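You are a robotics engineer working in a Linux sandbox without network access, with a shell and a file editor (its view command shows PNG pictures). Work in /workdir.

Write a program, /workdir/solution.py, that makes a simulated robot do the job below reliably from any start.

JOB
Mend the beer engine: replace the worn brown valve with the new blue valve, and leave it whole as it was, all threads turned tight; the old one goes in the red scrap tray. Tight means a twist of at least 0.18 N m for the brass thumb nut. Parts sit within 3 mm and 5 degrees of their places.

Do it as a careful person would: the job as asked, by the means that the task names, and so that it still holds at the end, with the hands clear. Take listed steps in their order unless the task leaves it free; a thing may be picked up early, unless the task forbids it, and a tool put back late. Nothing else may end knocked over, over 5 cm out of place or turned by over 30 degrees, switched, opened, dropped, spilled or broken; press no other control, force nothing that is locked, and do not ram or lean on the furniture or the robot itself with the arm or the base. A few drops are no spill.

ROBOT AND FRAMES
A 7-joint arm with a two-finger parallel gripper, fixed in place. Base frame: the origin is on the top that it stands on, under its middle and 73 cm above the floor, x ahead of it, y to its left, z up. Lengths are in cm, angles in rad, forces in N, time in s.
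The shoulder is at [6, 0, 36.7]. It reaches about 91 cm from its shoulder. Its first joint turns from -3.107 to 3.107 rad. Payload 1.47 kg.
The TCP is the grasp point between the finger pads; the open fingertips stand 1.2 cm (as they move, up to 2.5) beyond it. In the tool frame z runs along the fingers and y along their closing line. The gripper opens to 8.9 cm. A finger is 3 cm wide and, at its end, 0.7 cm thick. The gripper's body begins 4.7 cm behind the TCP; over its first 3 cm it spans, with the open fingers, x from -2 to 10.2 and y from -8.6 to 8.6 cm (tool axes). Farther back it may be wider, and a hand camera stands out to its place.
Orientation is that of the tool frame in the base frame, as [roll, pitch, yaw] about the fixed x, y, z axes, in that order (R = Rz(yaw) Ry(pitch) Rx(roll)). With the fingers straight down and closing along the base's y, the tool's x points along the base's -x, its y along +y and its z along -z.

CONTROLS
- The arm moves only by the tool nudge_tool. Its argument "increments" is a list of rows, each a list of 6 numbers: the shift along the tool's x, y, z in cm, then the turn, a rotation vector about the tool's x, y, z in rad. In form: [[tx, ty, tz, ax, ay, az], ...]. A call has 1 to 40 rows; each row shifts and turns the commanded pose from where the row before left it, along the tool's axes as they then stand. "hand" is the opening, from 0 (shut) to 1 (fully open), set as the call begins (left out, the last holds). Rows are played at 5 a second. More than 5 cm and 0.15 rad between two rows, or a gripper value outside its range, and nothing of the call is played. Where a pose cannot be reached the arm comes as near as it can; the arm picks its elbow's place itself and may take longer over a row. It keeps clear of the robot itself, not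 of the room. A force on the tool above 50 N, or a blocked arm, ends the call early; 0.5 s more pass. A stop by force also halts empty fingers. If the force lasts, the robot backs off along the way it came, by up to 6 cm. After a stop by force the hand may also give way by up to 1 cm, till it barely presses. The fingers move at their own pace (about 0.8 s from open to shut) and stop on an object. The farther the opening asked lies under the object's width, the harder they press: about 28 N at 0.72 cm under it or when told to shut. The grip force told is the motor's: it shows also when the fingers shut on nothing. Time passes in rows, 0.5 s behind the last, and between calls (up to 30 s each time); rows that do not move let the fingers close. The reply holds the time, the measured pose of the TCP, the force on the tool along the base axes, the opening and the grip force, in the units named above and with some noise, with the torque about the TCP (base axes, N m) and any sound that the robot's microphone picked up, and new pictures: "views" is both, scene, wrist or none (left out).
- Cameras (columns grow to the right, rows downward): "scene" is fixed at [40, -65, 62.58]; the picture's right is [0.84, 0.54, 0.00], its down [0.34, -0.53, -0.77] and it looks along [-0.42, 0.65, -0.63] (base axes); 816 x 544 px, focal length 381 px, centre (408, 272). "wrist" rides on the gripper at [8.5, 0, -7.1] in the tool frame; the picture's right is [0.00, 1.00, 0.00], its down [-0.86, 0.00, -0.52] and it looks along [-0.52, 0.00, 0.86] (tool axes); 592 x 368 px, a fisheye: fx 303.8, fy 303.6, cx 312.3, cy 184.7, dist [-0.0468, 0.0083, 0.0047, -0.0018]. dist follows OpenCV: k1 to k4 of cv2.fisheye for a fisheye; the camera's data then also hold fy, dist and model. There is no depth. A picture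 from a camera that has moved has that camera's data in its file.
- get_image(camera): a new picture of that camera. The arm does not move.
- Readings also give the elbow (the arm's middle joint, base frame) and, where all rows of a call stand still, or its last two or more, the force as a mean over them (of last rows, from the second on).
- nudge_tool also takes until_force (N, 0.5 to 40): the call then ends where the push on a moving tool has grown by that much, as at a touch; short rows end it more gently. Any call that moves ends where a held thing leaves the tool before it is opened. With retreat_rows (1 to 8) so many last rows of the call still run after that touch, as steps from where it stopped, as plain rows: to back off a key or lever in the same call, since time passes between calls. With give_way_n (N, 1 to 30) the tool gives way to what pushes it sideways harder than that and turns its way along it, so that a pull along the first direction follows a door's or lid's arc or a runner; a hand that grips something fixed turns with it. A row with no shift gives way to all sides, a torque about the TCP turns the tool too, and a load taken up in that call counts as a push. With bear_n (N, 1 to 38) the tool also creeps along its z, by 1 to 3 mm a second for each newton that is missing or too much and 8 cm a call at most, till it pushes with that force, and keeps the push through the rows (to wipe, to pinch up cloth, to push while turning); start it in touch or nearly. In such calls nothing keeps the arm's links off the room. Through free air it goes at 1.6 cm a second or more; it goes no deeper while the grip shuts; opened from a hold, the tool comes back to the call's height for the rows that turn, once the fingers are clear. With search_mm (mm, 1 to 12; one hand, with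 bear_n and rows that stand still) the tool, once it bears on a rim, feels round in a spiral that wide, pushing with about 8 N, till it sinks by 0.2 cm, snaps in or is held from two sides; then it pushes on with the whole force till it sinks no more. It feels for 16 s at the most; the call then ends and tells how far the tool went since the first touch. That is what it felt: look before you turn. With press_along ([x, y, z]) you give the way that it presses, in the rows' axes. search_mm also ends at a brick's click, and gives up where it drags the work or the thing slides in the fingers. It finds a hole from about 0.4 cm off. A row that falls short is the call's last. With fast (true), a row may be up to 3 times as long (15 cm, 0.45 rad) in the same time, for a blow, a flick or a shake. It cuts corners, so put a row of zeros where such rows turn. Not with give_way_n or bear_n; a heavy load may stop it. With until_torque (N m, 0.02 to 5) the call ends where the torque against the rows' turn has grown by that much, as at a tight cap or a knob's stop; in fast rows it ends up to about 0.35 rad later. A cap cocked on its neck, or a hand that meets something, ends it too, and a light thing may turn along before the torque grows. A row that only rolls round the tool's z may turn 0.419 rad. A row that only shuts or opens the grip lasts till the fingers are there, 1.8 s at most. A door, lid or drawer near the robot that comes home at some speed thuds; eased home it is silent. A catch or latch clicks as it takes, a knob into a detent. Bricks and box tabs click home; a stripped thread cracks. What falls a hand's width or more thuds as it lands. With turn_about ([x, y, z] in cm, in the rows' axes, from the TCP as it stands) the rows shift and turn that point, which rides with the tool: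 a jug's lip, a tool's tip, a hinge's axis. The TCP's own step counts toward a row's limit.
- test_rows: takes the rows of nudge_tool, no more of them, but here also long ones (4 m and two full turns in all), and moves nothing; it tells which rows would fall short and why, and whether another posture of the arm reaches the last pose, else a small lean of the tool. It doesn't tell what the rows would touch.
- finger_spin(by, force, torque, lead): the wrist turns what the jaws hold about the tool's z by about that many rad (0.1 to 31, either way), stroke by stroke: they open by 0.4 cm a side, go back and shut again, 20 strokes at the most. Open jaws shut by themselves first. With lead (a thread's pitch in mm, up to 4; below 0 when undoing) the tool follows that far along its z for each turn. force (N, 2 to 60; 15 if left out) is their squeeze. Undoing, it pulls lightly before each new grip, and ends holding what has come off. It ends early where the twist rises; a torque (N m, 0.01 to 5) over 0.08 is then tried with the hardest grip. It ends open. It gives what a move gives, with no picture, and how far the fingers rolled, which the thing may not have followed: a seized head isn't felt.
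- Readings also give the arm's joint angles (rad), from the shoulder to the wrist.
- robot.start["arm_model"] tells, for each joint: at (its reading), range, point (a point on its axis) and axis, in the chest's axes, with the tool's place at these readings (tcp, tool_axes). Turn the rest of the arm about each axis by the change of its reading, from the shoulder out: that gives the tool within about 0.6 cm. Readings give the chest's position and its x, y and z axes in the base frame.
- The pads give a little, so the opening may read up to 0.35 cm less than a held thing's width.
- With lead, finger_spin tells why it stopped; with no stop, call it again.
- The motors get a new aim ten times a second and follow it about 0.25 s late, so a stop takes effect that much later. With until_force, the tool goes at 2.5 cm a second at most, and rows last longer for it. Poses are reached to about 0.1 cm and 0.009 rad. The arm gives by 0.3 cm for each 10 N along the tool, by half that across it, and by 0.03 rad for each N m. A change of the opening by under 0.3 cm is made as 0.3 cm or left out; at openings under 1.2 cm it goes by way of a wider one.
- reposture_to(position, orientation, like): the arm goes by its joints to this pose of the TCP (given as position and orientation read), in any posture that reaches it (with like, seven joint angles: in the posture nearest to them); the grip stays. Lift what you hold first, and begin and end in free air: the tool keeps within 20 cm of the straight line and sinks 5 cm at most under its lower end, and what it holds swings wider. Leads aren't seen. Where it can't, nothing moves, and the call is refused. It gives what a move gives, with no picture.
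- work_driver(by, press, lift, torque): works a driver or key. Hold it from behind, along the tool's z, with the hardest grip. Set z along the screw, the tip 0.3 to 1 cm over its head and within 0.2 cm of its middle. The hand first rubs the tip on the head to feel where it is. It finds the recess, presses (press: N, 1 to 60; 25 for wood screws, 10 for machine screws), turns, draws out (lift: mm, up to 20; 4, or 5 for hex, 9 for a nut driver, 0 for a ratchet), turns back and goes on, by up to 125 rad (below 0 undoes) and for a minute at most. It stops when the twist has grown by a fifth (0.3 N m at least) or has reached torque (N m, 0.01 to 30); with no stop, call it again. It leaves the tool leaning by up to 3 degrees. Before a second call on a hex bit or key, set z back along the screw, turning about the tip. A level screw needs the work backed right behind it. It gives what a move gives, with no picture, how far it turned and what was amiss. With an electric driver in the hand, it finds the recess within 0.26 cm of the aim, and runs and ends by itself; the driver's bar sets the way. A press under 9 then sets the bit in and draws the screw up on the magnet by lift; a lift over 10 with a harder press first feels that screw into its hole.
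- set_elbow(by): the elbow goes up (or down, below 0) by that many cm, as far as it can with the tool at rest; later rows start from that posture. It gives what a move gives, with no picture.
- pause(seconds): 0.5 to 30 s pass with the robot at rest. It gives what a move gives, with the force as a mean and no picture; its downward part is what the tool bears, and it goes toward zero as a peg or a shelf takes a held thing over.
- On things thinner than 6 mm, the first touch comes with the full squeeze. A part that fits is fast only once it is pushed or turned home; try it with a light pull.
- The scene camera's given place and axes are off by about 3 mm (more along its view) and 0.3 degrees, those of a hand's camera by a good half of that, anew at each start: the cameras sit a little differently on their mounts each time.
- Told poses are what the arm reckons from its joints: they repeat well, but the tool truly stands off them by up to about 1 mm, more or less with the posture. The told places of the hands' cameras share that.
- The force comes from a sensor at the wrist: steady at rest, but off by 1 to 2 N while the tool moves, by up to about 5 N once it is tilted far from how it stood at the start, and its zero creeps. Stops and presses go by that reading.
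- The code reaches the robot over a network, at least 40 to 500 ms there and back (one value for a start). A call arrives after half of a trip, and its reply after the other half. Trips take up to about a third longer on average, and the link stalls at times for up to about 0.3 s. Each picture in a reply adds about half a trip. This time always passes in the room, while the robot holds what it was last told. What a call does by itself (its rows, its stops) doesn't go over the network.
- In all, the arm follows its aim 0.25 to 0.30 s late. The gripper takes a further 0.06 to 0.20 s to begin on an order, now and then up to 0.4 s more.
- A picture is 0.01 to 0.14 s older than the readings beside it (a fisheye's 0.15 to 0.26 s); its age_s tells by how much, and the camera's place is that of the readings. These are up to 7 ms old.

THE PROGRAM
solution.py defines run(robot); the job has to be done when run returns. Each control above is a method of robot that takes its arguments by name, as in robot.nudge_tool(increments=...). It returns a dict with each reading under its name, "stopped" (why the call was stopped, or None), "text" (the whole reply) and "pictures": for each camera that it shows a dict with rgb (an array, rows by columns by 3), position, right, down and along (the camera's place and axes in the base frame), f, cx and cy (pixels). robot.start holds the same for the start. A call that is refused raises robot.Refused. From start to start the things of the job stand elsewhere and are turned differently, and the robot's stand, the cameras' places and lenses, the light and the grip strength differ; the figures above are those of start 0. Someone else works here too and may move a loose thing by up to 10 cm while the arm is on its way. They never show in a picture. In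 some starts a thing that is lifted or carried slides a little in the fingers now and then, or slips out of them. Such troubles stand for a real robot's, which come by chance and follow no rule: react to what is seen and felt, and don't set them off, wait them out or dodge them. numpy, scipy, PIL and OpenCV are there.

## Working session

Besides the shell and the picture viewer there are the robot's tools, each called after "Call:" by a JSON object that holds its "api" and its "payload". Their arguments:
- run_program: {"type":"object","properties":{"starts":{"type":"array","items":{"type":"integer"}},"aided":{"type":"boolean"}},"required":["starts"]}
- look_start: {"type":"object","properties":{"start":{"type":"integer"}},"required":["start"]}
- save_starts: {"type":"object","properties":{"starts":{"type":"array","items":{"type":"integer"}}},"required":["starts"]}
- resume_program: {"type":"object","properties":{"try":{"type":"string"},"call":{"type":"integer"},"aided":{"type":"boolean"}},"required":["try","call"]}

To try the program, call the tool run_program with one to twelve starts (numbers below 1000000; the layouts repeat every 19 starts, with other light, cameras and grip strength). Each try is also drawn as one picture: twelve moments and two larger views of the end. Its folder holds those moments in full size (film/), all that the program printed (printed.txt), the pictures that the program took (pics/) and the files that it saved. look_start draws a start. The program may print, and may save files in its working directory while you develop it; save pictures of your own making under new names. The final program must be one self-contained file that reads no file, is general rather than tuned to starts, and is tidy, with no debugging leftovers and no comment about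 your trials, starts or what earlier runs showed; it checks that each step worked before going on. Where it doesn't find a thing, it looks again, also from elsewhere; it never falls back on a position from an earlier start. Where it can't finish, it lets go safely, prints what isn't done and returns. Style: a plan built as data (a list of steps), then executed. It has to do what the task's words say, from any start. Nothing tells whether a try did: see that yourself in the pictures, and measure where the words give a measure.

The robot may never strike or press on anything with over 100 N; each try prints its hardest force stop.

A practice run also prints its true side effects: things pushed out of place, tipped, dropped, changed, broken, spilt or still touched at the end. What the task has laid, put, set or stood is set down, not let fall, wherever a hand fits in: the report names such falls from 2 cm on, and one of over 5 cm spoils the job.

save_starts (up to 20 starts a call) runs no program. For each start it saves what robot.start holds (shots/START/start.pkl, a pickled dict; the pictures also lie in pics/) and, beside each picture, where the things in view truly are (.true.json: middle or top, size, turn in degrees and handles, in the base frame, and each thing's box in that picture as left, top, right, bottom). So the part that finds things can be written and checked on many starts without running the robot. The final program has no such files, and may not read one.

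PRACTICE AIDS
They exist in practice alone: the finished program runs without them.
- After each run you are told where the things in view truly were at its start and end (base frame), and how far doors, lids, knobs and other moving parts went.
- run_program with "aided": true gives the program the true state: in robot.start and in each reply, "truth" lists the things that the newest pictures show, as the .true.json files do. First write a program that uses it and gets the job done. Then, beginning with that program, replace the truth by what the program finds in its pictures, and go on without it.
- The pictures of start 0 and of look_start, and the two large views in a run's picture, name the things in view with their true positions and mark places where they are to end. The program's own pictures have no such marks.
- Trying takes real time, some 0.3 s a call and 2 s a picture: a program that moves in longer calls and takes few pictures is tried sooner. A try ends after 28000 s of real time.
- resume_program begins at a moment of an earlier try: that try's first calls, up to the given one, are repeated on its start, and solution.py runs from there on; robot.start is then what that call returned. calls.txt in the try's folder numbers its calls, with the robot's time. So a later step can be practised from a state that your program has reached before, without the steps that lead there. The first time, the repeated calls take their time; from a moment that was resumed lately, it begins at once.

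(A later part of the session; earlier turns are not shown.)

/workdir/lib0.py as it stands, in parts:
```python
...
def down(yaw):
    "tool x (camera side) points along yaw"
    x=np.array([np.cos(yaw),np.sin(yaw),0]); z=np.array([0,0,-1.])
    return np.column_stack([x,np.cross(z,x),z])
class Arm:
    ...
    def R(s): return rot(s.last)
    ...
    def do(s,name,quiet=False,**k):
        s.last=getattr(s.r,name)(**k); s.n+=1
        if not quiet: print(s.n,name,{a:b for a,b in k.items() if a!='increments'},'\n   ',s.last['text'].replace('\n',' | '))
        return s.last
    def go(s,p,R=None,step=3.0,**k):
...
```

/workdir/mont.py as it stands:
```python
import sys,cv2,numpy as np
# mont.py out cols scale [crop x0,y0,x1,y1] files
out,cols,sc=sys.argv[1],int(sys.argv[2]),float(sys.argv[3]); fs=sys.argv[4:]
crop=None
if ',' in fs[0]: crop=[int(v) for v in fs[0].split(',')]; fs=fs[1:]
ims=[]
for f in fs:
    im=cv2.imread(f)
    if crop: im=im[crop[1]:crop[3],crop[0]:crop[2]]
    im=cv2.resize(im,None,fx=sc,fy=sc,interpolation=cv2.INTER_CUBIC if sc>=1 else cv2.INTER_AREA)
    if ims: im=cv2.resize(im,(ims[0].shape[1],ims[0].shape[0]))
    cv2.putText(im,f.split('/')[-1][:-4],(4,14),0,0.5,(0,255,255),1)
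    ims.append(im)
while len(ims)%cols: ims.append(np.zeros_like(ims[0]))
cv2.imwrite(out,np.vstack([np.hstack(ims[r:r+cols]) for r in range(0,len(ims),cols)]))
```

View /workdir/tmp/a.png

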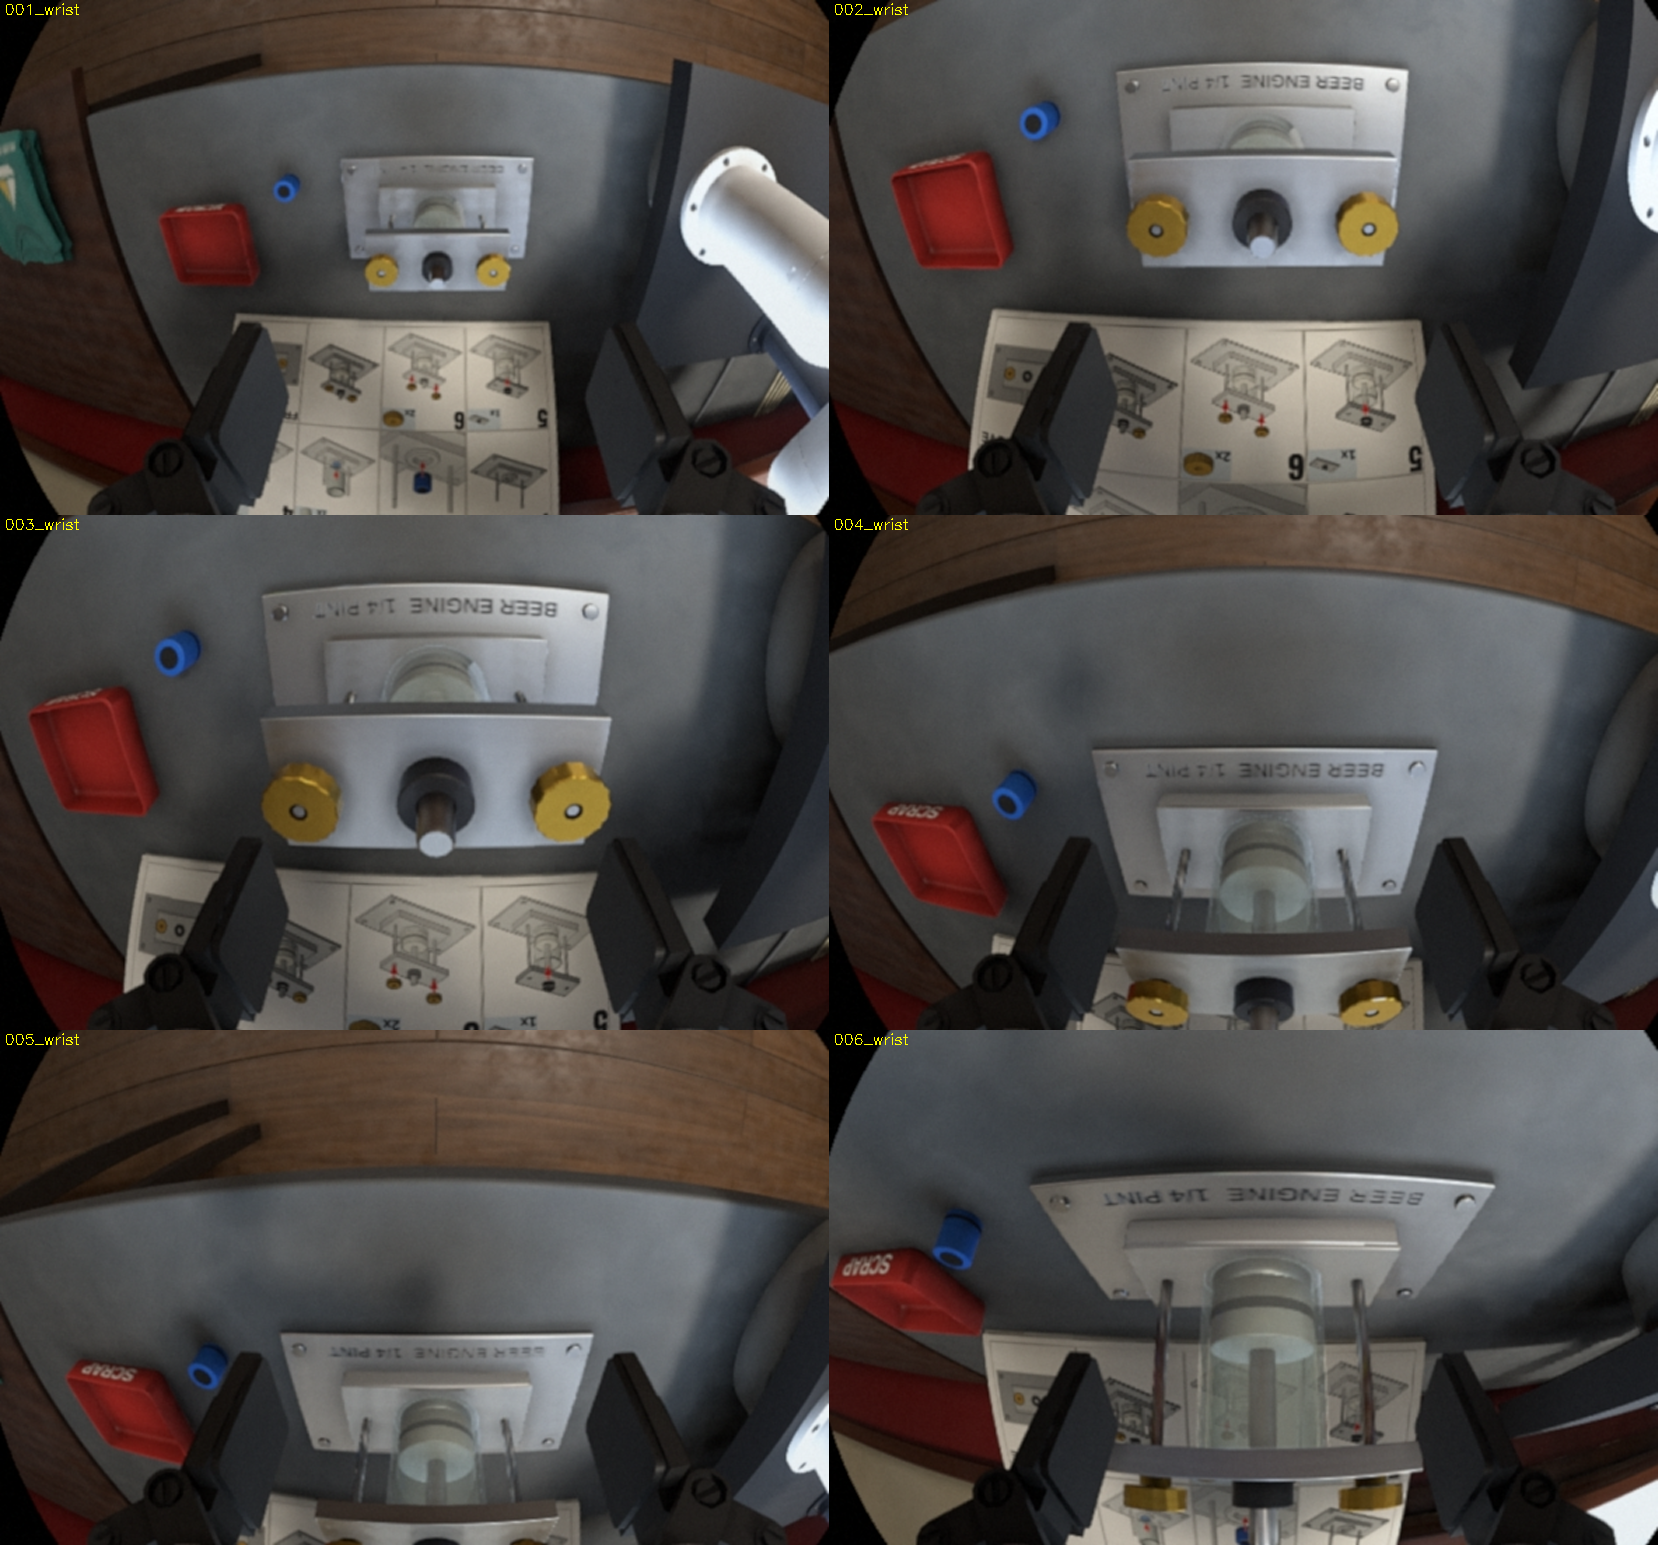

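View /workdir/tmp/b.png

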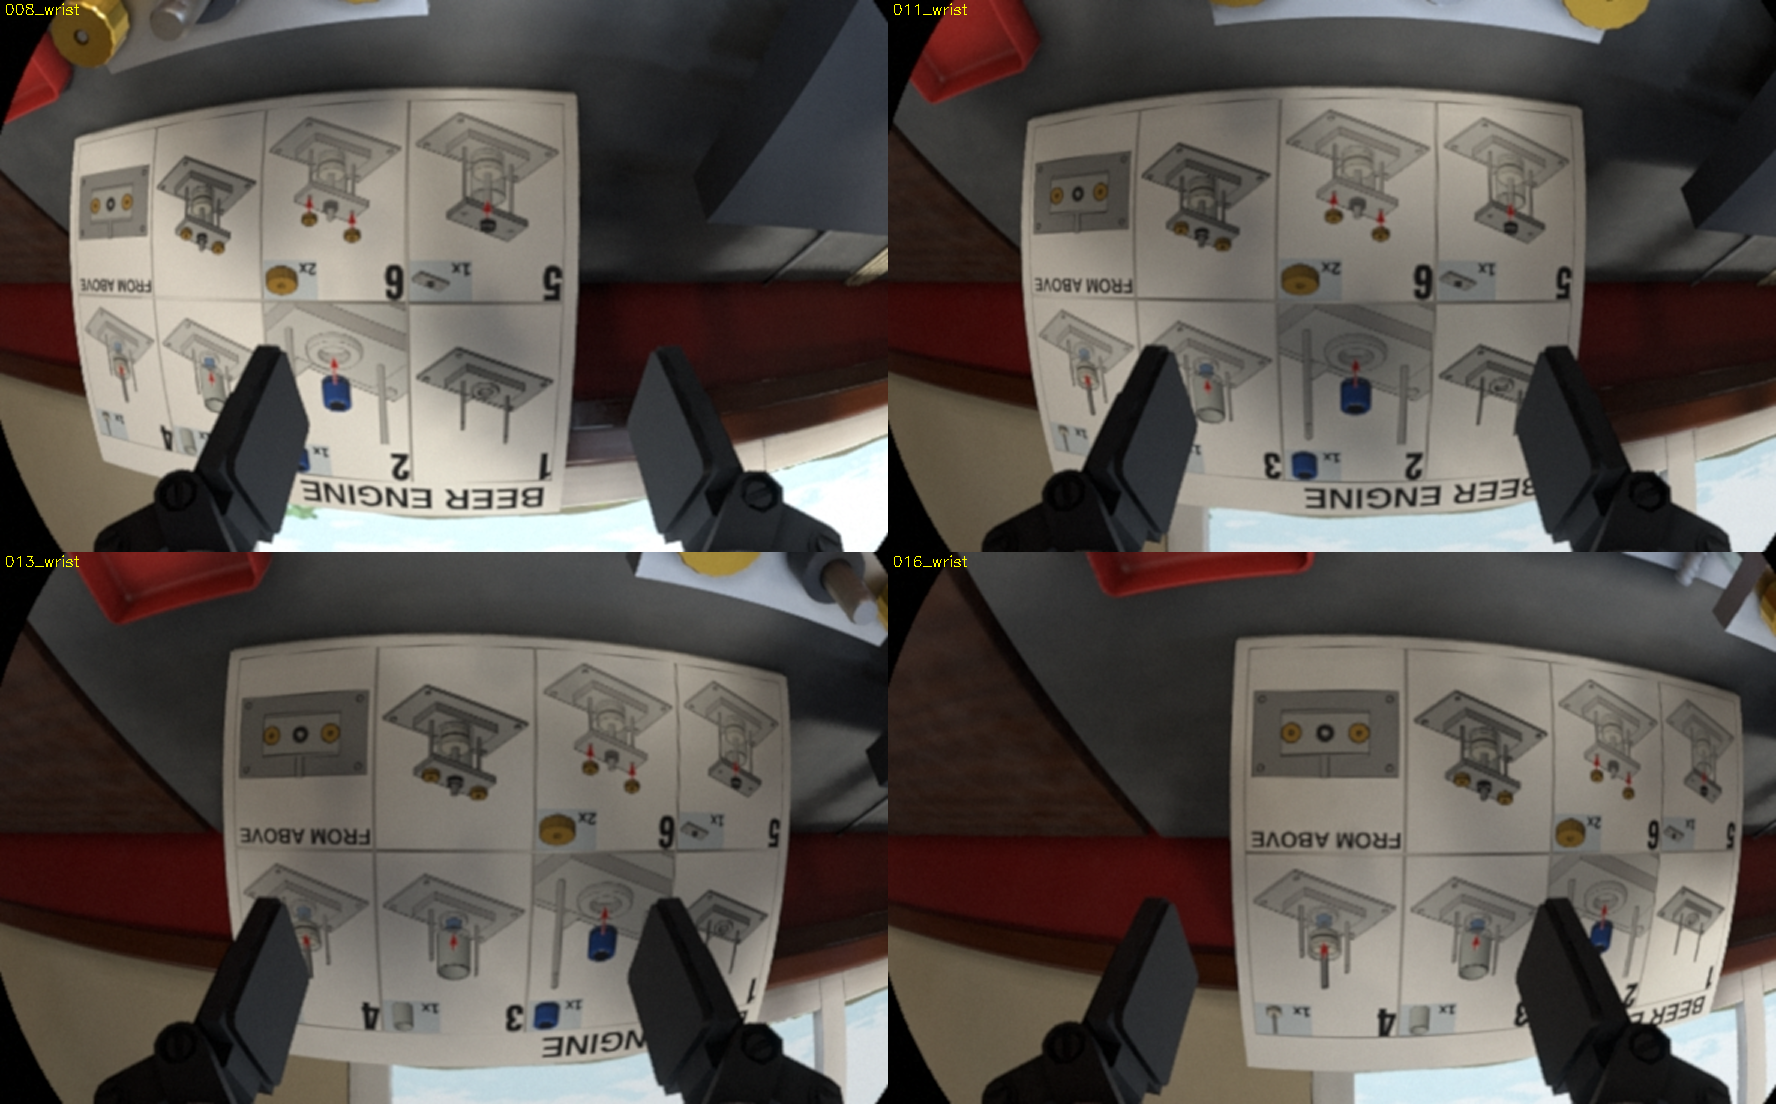

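```bash
cd /workdir; cat > ex2.py <<'E'
def run(robot):
    a=Arm(robot)
    cam=robot.start['pictures']['scene']
    c=np.array(cam['position']); al=np.array(cam['along']); print(c,al)
    d=np.array([0.25,1,0]); d/=np.linalg.norm(d)
    p=c+d*28; p[2]=c[2]-9
    base=np.arctan2(d[1],d[0])
    a.go([42,0,50],down(np.pi))
    a.go(p,down(base+np.pi/2),views='scene',hand=1)
    a.go(p,down(base+np.pi/2),views='scene',hand=0.4)
    a.go(p,down(base+np.pi),views='scene',hand=1)
    for h in (0.7,0.4,0.0):
        a.do('nudge_tool',increments=[[0]*6]*5,hand=h,views='both')
    a.go(p,down(base+np.pi/2))
    a.go(p,down(base),views='scene',hand=0.4)
E
cat lib0.py ex2.py > solution.py
```

```text
(no output)
```

Call:
{"api": "run_program", "payload": {"starts": [9], "aided": true}}

```text
start 9: the program ran to its end; ended at 23 s after 9 calls; force stops 0; side effects: none; picture: runs/003_start9/film.png
truly, at the start (base frame, cm): blue valve middle [27.0, 42.4, 1.2], turned -175.0 degrees; clear barrel middle [20.7, 28.8, 6.2], turned 45.0 degrees; piston middle [20.7, 28.8, 8.7], turned 45.0 degrees; top plate middle [20.7, 28.8, 11.4], turned 45.0 degrees; brass thumb nut middle [17.5, 25.5, 12.1], turned 45.0 degrees; brass thumb nut middle [24.0, 32.0, 12.1], turned 45.0 degrees; scrap tray top [36.1, 49.2, 0.4], turned -156.0 degrees
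truly, at the end (base frame, cm): blue valve middle [27.0, 42.4, 1.2], turned -175.0 degrees; clear barrel middle [20.7, 28.8, 6.2], turned 45.0 degrees; piston middle [20.7, 28.8, 8.7], turned 45.0 degrees; top plate middle [20.7, 28.8, 11.4], turned 45.0 degrees; brass thumb nut middle [17.5, 25.5, 12.1], turned 45.0 degrees; brass thumb nut middle [24.0, 32.0, 12.1], turned 45.0 degrees; scrap tray top [36.1, 49.2, 0.4], turned -156.0 degrees
'views': 'both'} 
    clock: 11.4 | position: [46.77, -22.85, 53.53] | orientation: [-3.138, 0.002, -2.922] | wrist_force: [0.1, 0.2, 0.1] | mean force: [0.01, 0.27, 0.13] | ft_torque: [-0.05, 0.01, -0.01] | width: 6.19 | grasp_force: 0.0 | joint angles: [2.047, -1.314, -0.536, 1.269, -1.592, 2.623, -3.056] | elbow: [20.9, -22.9, 48.5] | joints allow a turn about the tool's z of: [5.76, 0.0] | chest position: [0.01, -0.0, 36.7] | chest axes: [[1.0, 0.0, 0.0], [0.0, 1.0, 0.0], [0.0, 0.0, 1.0]]
6 nudge_tool {'hand': 0.4, 'views': 'both'} 
    clock: 14.2 | position: [46.77, -22.85, 53.54] | orientation: [-3.138, 0.002, -2.922] | wrist_force: [0.0, 0.4, 0.2] | mean force: [0.02, 0.32, 0.13] | ft_torque: [-0.07, 0.0, -0.01] | width: 3.6 | grasp_force: 0.1 | joint angles: [2.047, -1.314, -0.536, 1.269, -1.592, 2.623, -3.056] | elbow: [20.9, -22.9, 48.5] | joints allow a turn about the tool's z of: [5.76, 0.0] | chest position: [0.01, -0.0, 36.7] | chest axes: [[1.0, 0.0, 0.0], [0.0, 1.0, 0.0], [0.0, 0.0, 1.0]]
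7 nudge_tool {'hand': 0.0, 'views': 'both'} 
    clock: 17.0 | position: [46.77, -22.85, 53.53] | orientation: [-3.138, 0.002, -2.922] | wrist_force: [0.1, 0.3, 0.2] | mean force: [0.02, 0.3, 0.11] | ft_torque: [-0.05, 0.01, -0.01] | width: 0.0 | grasp_force: 23.0 | joint angles: [2.047, -1.316, -0.536, 1.269, -1.59, 2.623, -3.056] | elbow: [20.9, -22.9, 48.5] | joints allow a turn about the tool's z of: [5.76, 0.0] | chest position: [0.01, -0.0, 36.7] | chest axes: [[1.0, 0.0, 0.0], [0.0, 1.0, 0.0], [0.0, 0.0, 1.0]]
8 nudge_tool {} 
    clock: 19.0 | position: [46.8, -22.89, 53.57] | orientation: [-3.138, 0.004, 2.901] | wrist_force: [0.1, -0.1, 0.2] | ft_torque: [0.01, 0.02, 0.0] | width: 0.0 | grasp_force: 22.7 | joint angles: [2.047, -1.311, -0.539, 1.265, -1.592, 2.621, -2.597] | elbow: [20.79, -22.88, 48.62] | joints allow a turn about the tool's z of: [5.411, -0.349] | chest position: [0.01, -0.0, 36.7] | chest axes: [[1.0, 0.0, 0.0], [0.0, 1.0, 0.0], [0.0, 0.0, 1.0]]
9 nudge_tool {'views': 'scene', 'hand': 0.4} 
    clock: 22.7 | position: [46.81, -22.85, 53.6] | orientation: [-3.14, 0.0, 1.326] | wrist_force: [0.2, 0.3, 0.0] | ft_torque: [-0.05, 0.03, 0.01] | width: 3.6 | grasp_force: 0.0 | joint angles: [2.061, -1.316, -0.525, 1.257, -1.607, 2.635, -1.025] | elbow: [21.1, -22.8, 48.51] | joints allow a turn about the tool's z of: [3.84, -1.92] | chest position: [0.01, -0.0, 36.7] | chest axes: [[1.0, 0.0, 0.0], [0.0, 1.0, 0.0], [0.0, 0.0, 1.0]]
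```

```bash
cd /workdir; P=runs/003_start9/pics; ls $P; cut -c1-330 runs/003_start9/printed.txt | head -12; python3 mont.py tmp/a.png 3 1.1 200,0,750,450 $P/00[1-9]_scene.png
```

```text
000_scene.json
000_scene.png
000_wrist.json
000_wrist.png
002_scene.json
002_scene.png
003_scene.json
003_scene.png
004_scene.json
004_scene.png
005_scene.json
005_scene.png
005_wrist.json
005_wrist.png
006_scene.json
006_scene.png
006_wrist.json
006_wrist.png
007_scene.json
007_scene.png
007_wrist.json
007_wrist.png
009_scene.json
009_scene.png
[ 40.   -50.    62.58] [ 0.0107  0.9768 -0.2137]
1 nudge_tool {} 
    clock: 2.7 | position: [41.98, 0.01, 49.94] | orientation: [3.14, 0.001, -3.141] | wrist_force: [0.3, 0.2, -0.1] | ft_torque: [-0.04, 0.05, 0.0] | width: 8.88 | grasp_force: 0.1 | joint angles: [0.3, -0.38, -0.229, 1.911, -0.082, 1.602, -3.056] | elbow: [0.5, -3.01, 65.8] | joints allow a turn about the tool's z of: [6.283, 
2 nudge_tool {'views': 'scene', 'hand': 1} 
    clock: 5.2 | position: [46.8, -22.76, 53.62] | orientation: [3.136, -0.002, 2.897] | wrist_force: [-0.2, 0.8, -0.4] | ft_torque: [-0.1, -0.06, -0.01] | width: 8.88 | grasp_force: 0.0 | joint angles: [1.377, -0.454, -1.438, 1.365, -0.459, 1.815, -3.063] | elbow: [8.79, -12.99, 63.31] | joints allow a turn about the tool's z o
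3 nudge_tool {'views': 'scene', 'hand': 0.4} 
    clock: 7.0 | position: [46.78, -22.88, 53.55] | orientation: [-3.133, 0.001, 2.894] | wrist_force: [0.0, -0.1, 0.1] | ft_torque: [0.01, 0.0, 0.0] | width: 3.55 | grasp_force: 0.1 | joint angles: [1.374, -0.475, -1.41, 1.374, -0.494, 1.819, -3.04] | elbow: [8.6, -13.4, 63.1] | joints allow a turn about the tool's z of: [6.283
4 nudge_tool {'views': 'scene', 'hand': 1} 
    clock: 9.0 | position: [46.78, -22.85, 53.55] | orientation: [-3.138, 0.002, -2.922] | wrist_force: [0.2, -0.1, 0.4] | ft_torque: [0.02, 0.03, 0.0] | width: 8.88 | grasp_force: 0.0 | joint angles: [2.049, -1.316, -0.534, 1.269, -1.593, 2.625, -3.056] | elbow: [20.9, -22.9, 48.5] | out of reach, approached as far as the arm c
5 nudge_tool {'hand': 0.7, 'views': 'both'} 
    clock: 11.4 | position: [46.77, -22.85, 53.53] | orientation: [-3.138, 0.002, -2.922] | wrist_force: [0.1, 0.2, 0.1] | mean force: [0.01, 0.27, 0.13] | ft_torque: [-0.05, 0.01, -0.01] | width: 6.19 | grasp_force: 0.0 | joint angles: [2.047, -1.314, -0.536, 1.269, -1.592, 2.623, -3.056] | elbow: [20.9, -22.9, 48.5] | joints a
6 nudge_tool {'hand': 0.4, 'views': 'both'} 
```

View /workdir/tmp/a.png

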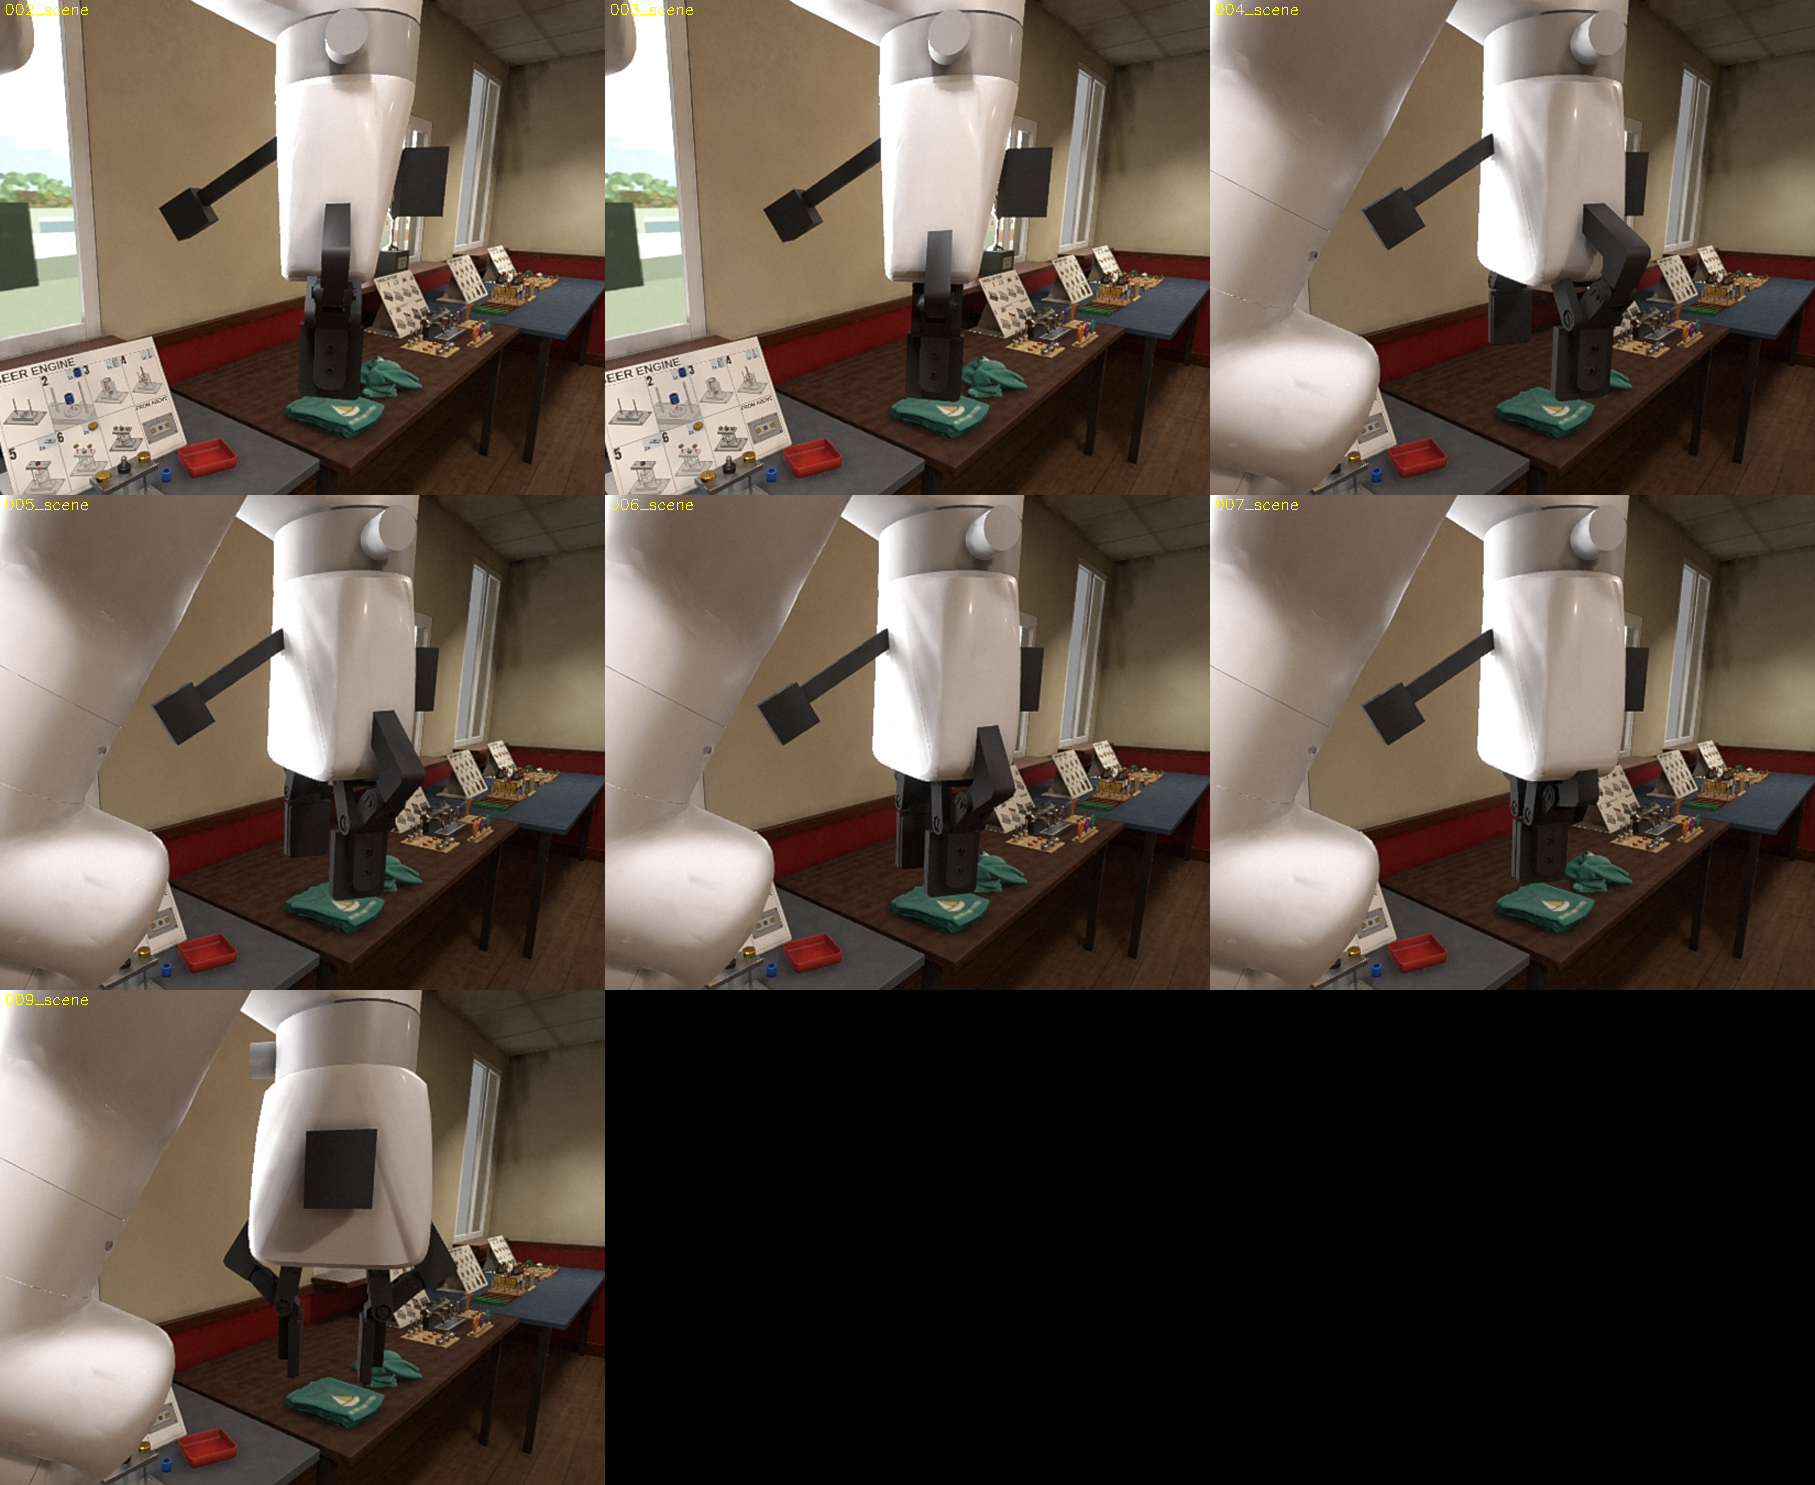

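```bash
cd /workdir; cat > geo.py <<'E'
import numpy as np, cv2, json
from scipy.spatial.transform import Rotation as Rot
def loadpic(base):
    c=json.load(open(base+'.json')); c['rgb']=cv2.imread(base+'.png')[...,::-1].copy(); return c
def project(c,P):
    P=np.asarray(P,float)-np.array(c['position'])
    x,y,z=P@np.array(c['right']),P@np.array(c['down']),P@np.array(c['along'])
    if 'dist' in c:
        r=np.hypot(x,y); t=np.arctan2(r,z); k=c['dist']; t2=t*t
        s=t*(1+t2*(k[0]+t2*(k[1]+t2*(k[2]+t2*k[3]))))/np.maximum(r,1e-9)
        return np.stack([c['cx']+c['f']*x*s,c['cy']+c['fy']*y*s],-1)
    return np.stack([c['cx']+c['f']*x/z,c['cy']+c['f']*y/z],-1)
def rect(c,o,u,v,ur,vr,ppc=30,grid=1,gain=1):
    us=np.arange(ur[0],ur[1],1/ppc); vs=np.arange(vr[1],vr[0],-1/ppc)
    P=np.array(o)+us[None,:,None]*np.array(u)+vs[:,None,None]*np.array(v)
    m=project(c,P).astype(np.float32)
    im=cv2.remap(c['rgb'][...,::-1].copy(),m[...,0],m[...,1],cv2.INTER_CUBIC)
    if gain!=1: im=(255*(im/255.)**(1/gain)).astype(np.uint8)
    if grid:
        ov=im.copy()
        for g in np.arange(np.ceil(ur[0]),ur[1],grid):
            x=int(round((g-ur[0])*ppc)); cv2.line(ov,(x,0),(x,im.shape[0]),(0,255,0) if g else (0,0,255),1); cv2.putText(im,'%g'%g,(x+1,10),0,0.35,(0,255,255))
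        for g in np.arange(np.ceil(vr[0]),vr[1],grid):
            y=int(round((vr[1]-g)*ppc)); cv2.line(ov,(0,y),(im.shape[1],y),(0,255,0) if g else (0,0,255),1); cv2.putText(im,'%g'%g,(0,y-1),0,0.35,(0,255,255))
        im=cv2.addWeighted(im,0.75,ov,0.25,0)
    return im
E
python3 -c "
from geo import *
c=loadpic('runs/003_start9/pics/003_scene'); R=Rot.from_euler('xyz',[-3.133, 0.001, 2.894]).as_matrix()
a=rect(c,[46.78, -22.88, 53.55],R[:,0],-R[:,2],(-9,12),(-4,20),35,gain=1.6)
c=loadpic('runs/003_start9/pics/009_scene'); R=Rot.from_euler('xyz',[-3.14, 0.0, 1.326]).as_matrix()
b=rect(c,[46.81, -22.85, 53.6],R[:,1],-R[:,2],(-9,9),(-4,20),35,gain=1.6)
cv2.imwrite('tmp/a.png',np.hstack([a,b]))
"
```

```text
(no output)
```

View /workdir/tmp/a.png

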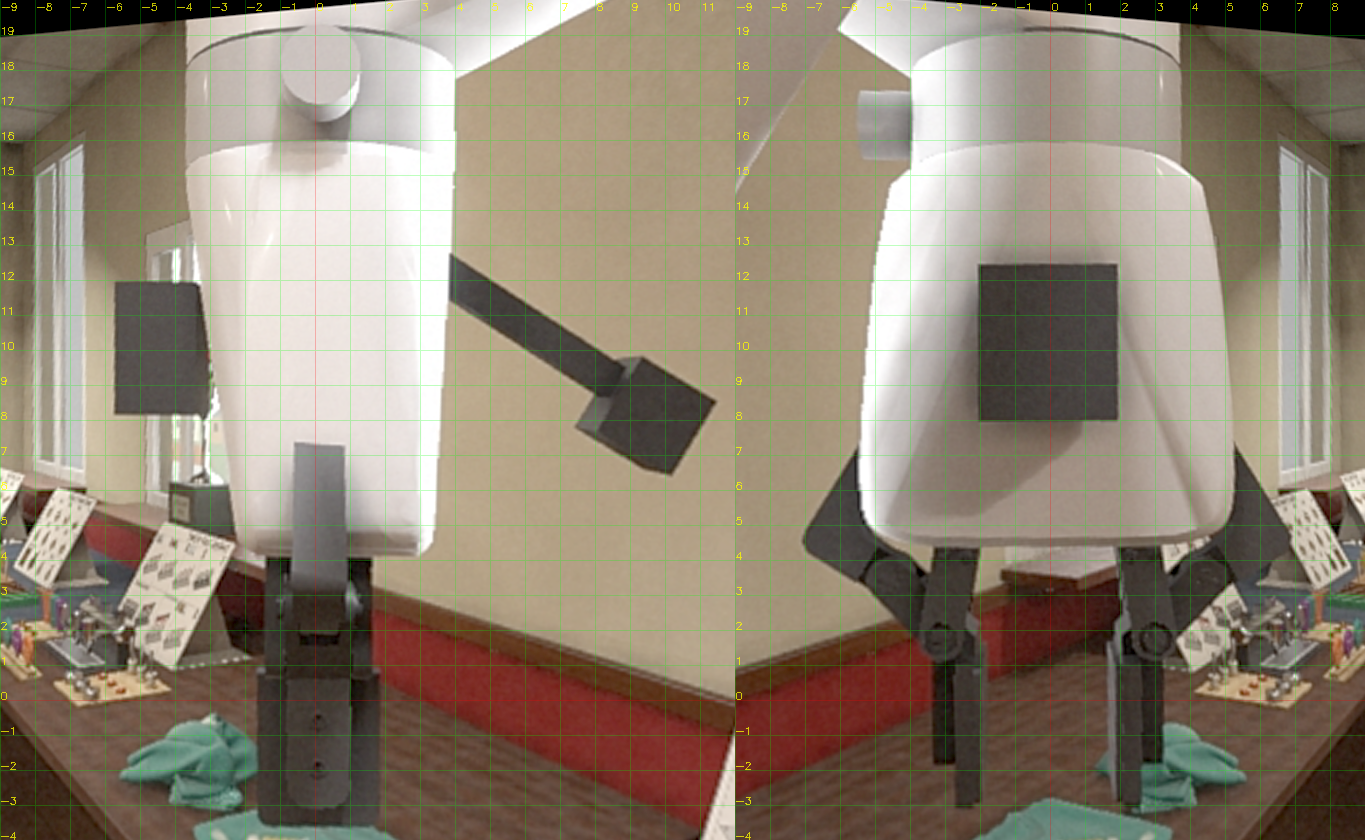

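```bash
cd /workdir; cat > lib0.py <<'E'
import numpy as np, pickle
from scipy.spatial.transform import Rotation as Rot
def rot(r): return Rot.from_euler('xyz', r['orientation']).as_matrix()
def down(yaw):
    "tool x (camera side) points along yaw"
    x=np.array([np.cos(yaw),np.sin(yaw),0]); z=np.array([0,0,-1.])
    return np.column_stack([x,np.cross(z,x),z])
SKIP=('chest','elbow','joints allow','truth','clock','joint angles','ft_torque')
class Arm:
    def __init__(s,robot):
        s.r=robot; s.last=robot.start; s.n=0
    @property
    def p(s): return np.array(s.last['position'],float)
    @property
    def R(s): return rot(s.last)
    def rows(s,p,R,step=3.0,astep=0.12,p0=None,R0=None):
        p0=s.p if p0 is None else p0; R0=s.R if R0 is None else R0
        rv=Rot.from_matrix(R0.T@R).as_rotvec()
        n=int(max(1,np.ceil(np.linalg.norm(p-p0)/step),np.ceil(np.linalg.norm(rv)/astep)))
        out=[];Rk=R0
        for k in range(n):
            out.append([*(Rk.T@((p-p0)/n)),*(rv/n)]); Rk=Rk@Rot.from_rotvec(rv/n).as_matrix()
        return [[float(v) for v in r] for r in out]
    def do(s,name,quiet=False,**k):
        s.last=getattr(s.r,name)(**k); s.n+=1
        if not quiet: print(s.n,name[:6],*['%s=%s'%(a,b) for a,b in k.items() if a!='increments'],'>',' | '.join(l for l in s.last['text'].split('\n') if not l.startswith(SKIP)).replace('position','p').replace('orientation','o').replace('wrist_force','F').replace('grasp_force','g'),'T',s.last['ft_torque'])
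        return s.last
    def go(s,p,R=None,step=3.0,still=0,**k):
        R=s.R if R is None else R
        rows=s.rows(np.array(p,float),R,step)+[[0]*6]*still
        while rows:
            kk=dict(k)
            if len(rows)>40: kk.pop('views',None)
            s.do('nudge_tool',increments=rows[:40],**kk); rows=rows[40:]
            if s.last['stopped']: break
        return s.last
    def hand(s,w,**k): return s.do('nudge_tool',increments=[[0]*6]*3,hand=w/8.89,**k)
    def truth(s,*names):
        for t in s.last.get('truth',[]):
            if not names or any(n in t['name'] for n in names): print('      ',{k:v for k,v in t.items() if k not in('box','size')})
E
cat > ex3.py <<'E'
def run(robot):
    a=Arm(robot)
    R=down(0)
    a.go([50,-4,20],R)
    for w in (8.0,5.6,2.8,1.2):
        a.go([50,-4,3.5],R,hand=w/8.89,still=3)
        a.go([50,-4,0],R,step=0.15,until_force=3)
        a.do('pause',seconds=0.5)
    a.go([50,-4,20],R,hand=3.8/8.89)
    a.go([39.6,5.7,18],R,still=2,views='wrist')
    a.go([39.6,5.7,14.2],R,step=1,still=2,views='wrist')
    a.truth('nut')
    a.hand(2.0,views='both')
    for i in range(4):
        a.do('finger_spin',by=-6.28,lead=-1.5,torque=0.6)
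        print(a.last.keys())
        a.do('get_image',camera='wrist'); a.truth('nut')
E
cat lib0.py ex3.py > solution.py
```

```text
(no output)
```

Call:
{"api": "run_program", "payload": {"starts": [4], "aided": true}}

```text
start 4: the program crashed; ended at 70 s after 19 calls; force stops 0; side effects: none; picture: runs/004_start4/film.png
truly, at the start (base frame, cm): blue valve middle [51.0, 2.4, 1.2], turned -24.0 degrees; clear barrel middle [35.0, 5.7, 6.2], turned 0.0 degrees; piston middle [35.0, 5.7, 8.7], turned 0.0 degrees; top plate middle [35.0, 5.7, 11.4], turned 0.0 degrees; brass thumb nut middle [30.4, 5.7, 12.1], turned 0.0 degrees; brass thumb nut middle [39.6, 5.7, 12.1], turned 0.0 degrees; scrap tray top [63.0, 9.2, 0.4], turned 0.0 degrees
truly, at the end (base frame, cm): blue valve middle [51.1, 2.4, 1.2], turned -24.0 degrees; clear barrel middle [35.0, 5.7, 6.2], turned 0.0 degrees; piston middle [35.0, 5.7, 8.7], turned 0.0 degrees; top plate middle [35.0, 5.7, 11.4], turned 0.0 degrees; brass thumb nut middle [30.4, 5.7, 12.1], turned 0.0 degrees; brass thumb nut middle [39.6, 5.7, 12.2], turned -1.0 degrees; scrap tray top [63.0, 9.2, 0.4], turned 0.0 degrees; leaflet middle [41.8, 30.6, 13.3], turned -1.0 degrees; red scrap tray middle [63.0, 9.2, 1.4], turned 0.0 degrees
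0.22] | width: 1.19 | g: 0.0 T [-0.01, -0.02, 0.0]
14 nudge_ hand=0.4274465691788526 > p: [49.95, -3.97, 20.0] | o: [3.14, -0.002, 0.0] | F: [0.2, -0.2, -0.3] | width: 3.81 | g: 0.1 T [0.02, 0.03, 0.0]
15 nudge_ views=wrist > p: [39.73, 5.75, 18.04] | o: [-3.14, 0.003, -0.002] | F: [0.0, 0.0, 0.0] | mean force: [-0.21, 0.15, -0.06] | width: 3.81 | g: 0.1 T [-0.01, -0.01, -0.01]
16 nudge_ views=wrist > p: [39.54, 5.66, 14.2] | o: [-3.14, 0.005, -0.002] | F: [0.0, 0.1, 0.0] | mean force: [0.13, 0.02, -0.04] | width: 3.81 | g: 0.0 T [-0.02, 0.0, -0.01]
       {'name': 'brass thumb nut', 'centre': [30.4, 5.7, 12.1], 'yaw': 0.0, 'tilt': 0, 'foot_top_z': [11.4, 12.9]}
       {'name': 'brass thumb nut', 'centre': [39.6, 5.7, 12.1], 'yaw': 0.0, 'tilt': 0, 'foot_top_z': [11.4, 12.9]}
17 nudge_ hand=0.22497187851518557 views=both > p: [39.54, 5.69, 14.21] | o: [-3.14, 0.003, 0.0] | F: [-0.1, 0.0, 0.1] | mean force: [0.02, 0.5, 0.21] | width: 2.8 | g: 24.3 T [-0.2, -0.04, -0.05]
18 finger by=-6.28 lead=-1.5 torque=0.6 > p: [39.65, 5.65, 14.37] | o: [-3.133, 0.007, -0.009] | F: [0.1, 0.0, -0.1] | mean force: [-0.01, 0.0, -0.01] | width: 4.2 | g: 0.0 | fingers rolled: -6.283 | strokes: 4 T [0.0, 0.0, -0.01]
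dict_keys(['stopped', 'text', 'clock', 'position', 'orientation', 'wrist_force', 'mean force', 'ft_torque', 'width', 'grasp_force', 'joint angles', 'elbow', 'chest position', 'chest axes', 'fingers rolled', 'strokes', 'truth', 'pictures'])
Traceback (most recent call last):
  File "solution.py", line 57, in run
    a.do('get_image',camera='wrist'); a.truth('nut')
    ~~~~^^^^^^^^^^^^^^^^^^^^^^^^^^^^
  File "solution.py", line 26, in do
    if not quiet: print(s.n,name[:6],*['%s=%s'%(a,b) for a,b in k.items() if a!='increments'],'>',' | '.join(l for l in s.last['text'].split('\n') if not l.startswith(SKIP)).replace('position','p').replace('orientation','o').replace('wrist_force','F').replace('grasp_force','g'),'T',s.last['ft_torque'])
                                                                                                                                                                                                                                                                                           ~~~~~~^^^^^^^^^^^^^
KeyError: 'ft_torque'
```

```bash
cd /workdir; head -14 runs/004_start4/printed.txt; cat runs/004_start4/calls.txt | tail -4
```

```text
1 nudge_ > p: [50.05, -3.97, 20.01] | o: [3.141, 0.004, 0.002] | F: [0.0, -0.1, -0.1] | width: 8.89 | g: 0.1 T [0.0, -0.01, 0.0]
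2 nudge_ hand=0.8998875140607423 > p: [50.01, -3.97, 3.49] | o: [3.14, 0.0, 0.0] | F: [0.0, 0.2, -0.2] | mean force: [0.02, 0.0, -0.31] | width: 8.01 | g: 0.0 T [-0.03, -0.02, -0.01]
3 nudge_ until_force=3 > p: [50.09, -3.97, 3.14] | o: [-3.142, 0.0, 0.0] | F: [-0.3, 0.1, 0.4] | width: 8.01 | g: 0.1 | stopped in row 5: the force on the tool changed by as much as was asked; the commanded pose now lies on the row's line, as far along as the tool got T [0.0, -0.04, -0.01]
4 pause seconds=0.5 > p: [50.09, -3.98, 3.14] | o: [3.14, 0.0, 0.0] | F: [-0.1, 0.0, 0.3] | mean force: [-0.13, 0.0, 0.26] | width: 8.01 | g: 0.0 T [-0.01, -0.03, -0.01]
5 nudge_ hand=0.6299212598425196 > p: [49.92, -4.01, 3.45] | o: [-3.136, -0.005, 0.0] | F: [0.1, -0.2, 0.0] | mean force: [-0.02, -0.05, -0.05] | width: 5.6 | g: 0.1 T [0.02, 0.0, -0.01]
6 nudge_ until_force=3 > p: [49.98, -4.02, 2.22] | o: [-3.136, -0.005, -0.002] | F: [0.0, -0.2, 0.6] | width: 5.6 | g: 0.1 | stopped in row 11: the force on the tool changed by as much as was asked; the commanded pose now lies on the row's line, as far along as the tool got T [0.01, 0.0, 0.0]
7 pause seconds=0.5 > p: [49.98, -4.02, 2.23] | o: [-3.136, -0.005, 0.0] | F: [0.2, -0.2, 0.5] | mean force: [0.12, -0.16, 0.54] | width: 5.6 | g: 0.2 T [-0.01, 0.0, 0.0]
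8 nudge_ hand=0.3149606299212598 > p: [49.98, -3.98, 3.51] | o: [3.14, 0.0, 0.0] | F: [0.1, -0.2, -0.2] | mean force: [-0.03, -0.11, 0.06] | width: 2.8 | g: 0.1 T [0.02, 0.0, -0.01]
9 nudge_ until_force=3 > p: [49.93, -3.98, 2.54] | o: [3.14, 0.0, 0.0] | F: [-0.1, -0.1, 0.5] | width: 2.8 | g: 0.0 | stopped in row 9: the force on the tool changed by as much as was asked; the commanded pose now lies on the row's line, as far along as the tool got T [0.01, 0.0, -0.01]
10 pause seconds=0.5 > p: [49.93, -3.98, 2.54] | o: [3.14, 0.0, 0.0] | F: [0.1, 0.0, 0.2] | mean force: [-0.1, 0.03, 0.44] | width: 2.8 | g: 0.0 T [0.01, 0.01, -0.01]
11 nudge_ hand=0.13498312710911134 > p: [50.02, -4.03, 3.45] | o: [3.14, 0.0, 0.0] | F: [-0.1, 0.1, -0.2] | mean force: [-0.12, -0.01, -0.11] | width: 1.19 | g: 0.1 T [-0.02, -0.02, -0.01]
12 nudge_ until_force=3 > p: [50.06, -4.03, 2.54] | o: [3.14, 0.0, 0.0] | F: [-0.5, 0.1, 0.9] | width: 1.19 | g: 0.1 | stopped in row 9: the force on the tool changed by as much as was asked; the commanded pose now lies on the row's line, as far along as the tool got T [-0.02, -0.03, 0.0]
13 pause seconds=0.5 > p: [50.06, -4.04, 2.54] | o: [3.14, 0.0, 0.0] | F: [-0.2, 0.0, 0.2] | mean force: [-0.18, 0.04, 0.22] | width: 1.19 | g: 0.0 T [-0.01, -0.02, 0.0]
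14 nudge_ hand=0.4274465691788526 > p: [49.95, -3.97, 20.0] | o: [3.14, -0.002, 0.0] | F: [0.2, -0.2, -0.3] | width: 3.81 | g: 0.1 T [0.02, 0.03, 0.0]
16 31.7 s nudge_tool
17 33.4 s nudge_tool
18 70.0 s finger_spin
19 70.0 s get_image
```

```bash
cd /workdir; python3 - <<'E'
s=open('lib0.py').read()
s=s.replace("        s.last=getattr(s.r,name)(**k); s.n+=1\n","        r=getattr(s.r,name)(**k); s.n+=1\n        if name=='get_image':\n            s.last=dict(s.last,truth=r.get('truth',[]),pictures=r['pictures']); return r\n        s.last=r\n")
open('lib0.py','w').write(s)
E
cat > ex3.py <<'E'
import time
def run(robot):
    a=Arm(robot)
    for i in range(8):
        a.do('finger_spin',by=-6.28,lead=-1.5,torque=0.6)
        a.do('get_image',camera='wrist'); a.truth('nut')
        if a.last['grasp_force']>3: break
    a.go(a.p+[0,0,3],step=0.5,views='both'); a.truth('nut')
E
cat lib0.py ex3.py > solution.py
```

```text
(no output)
```

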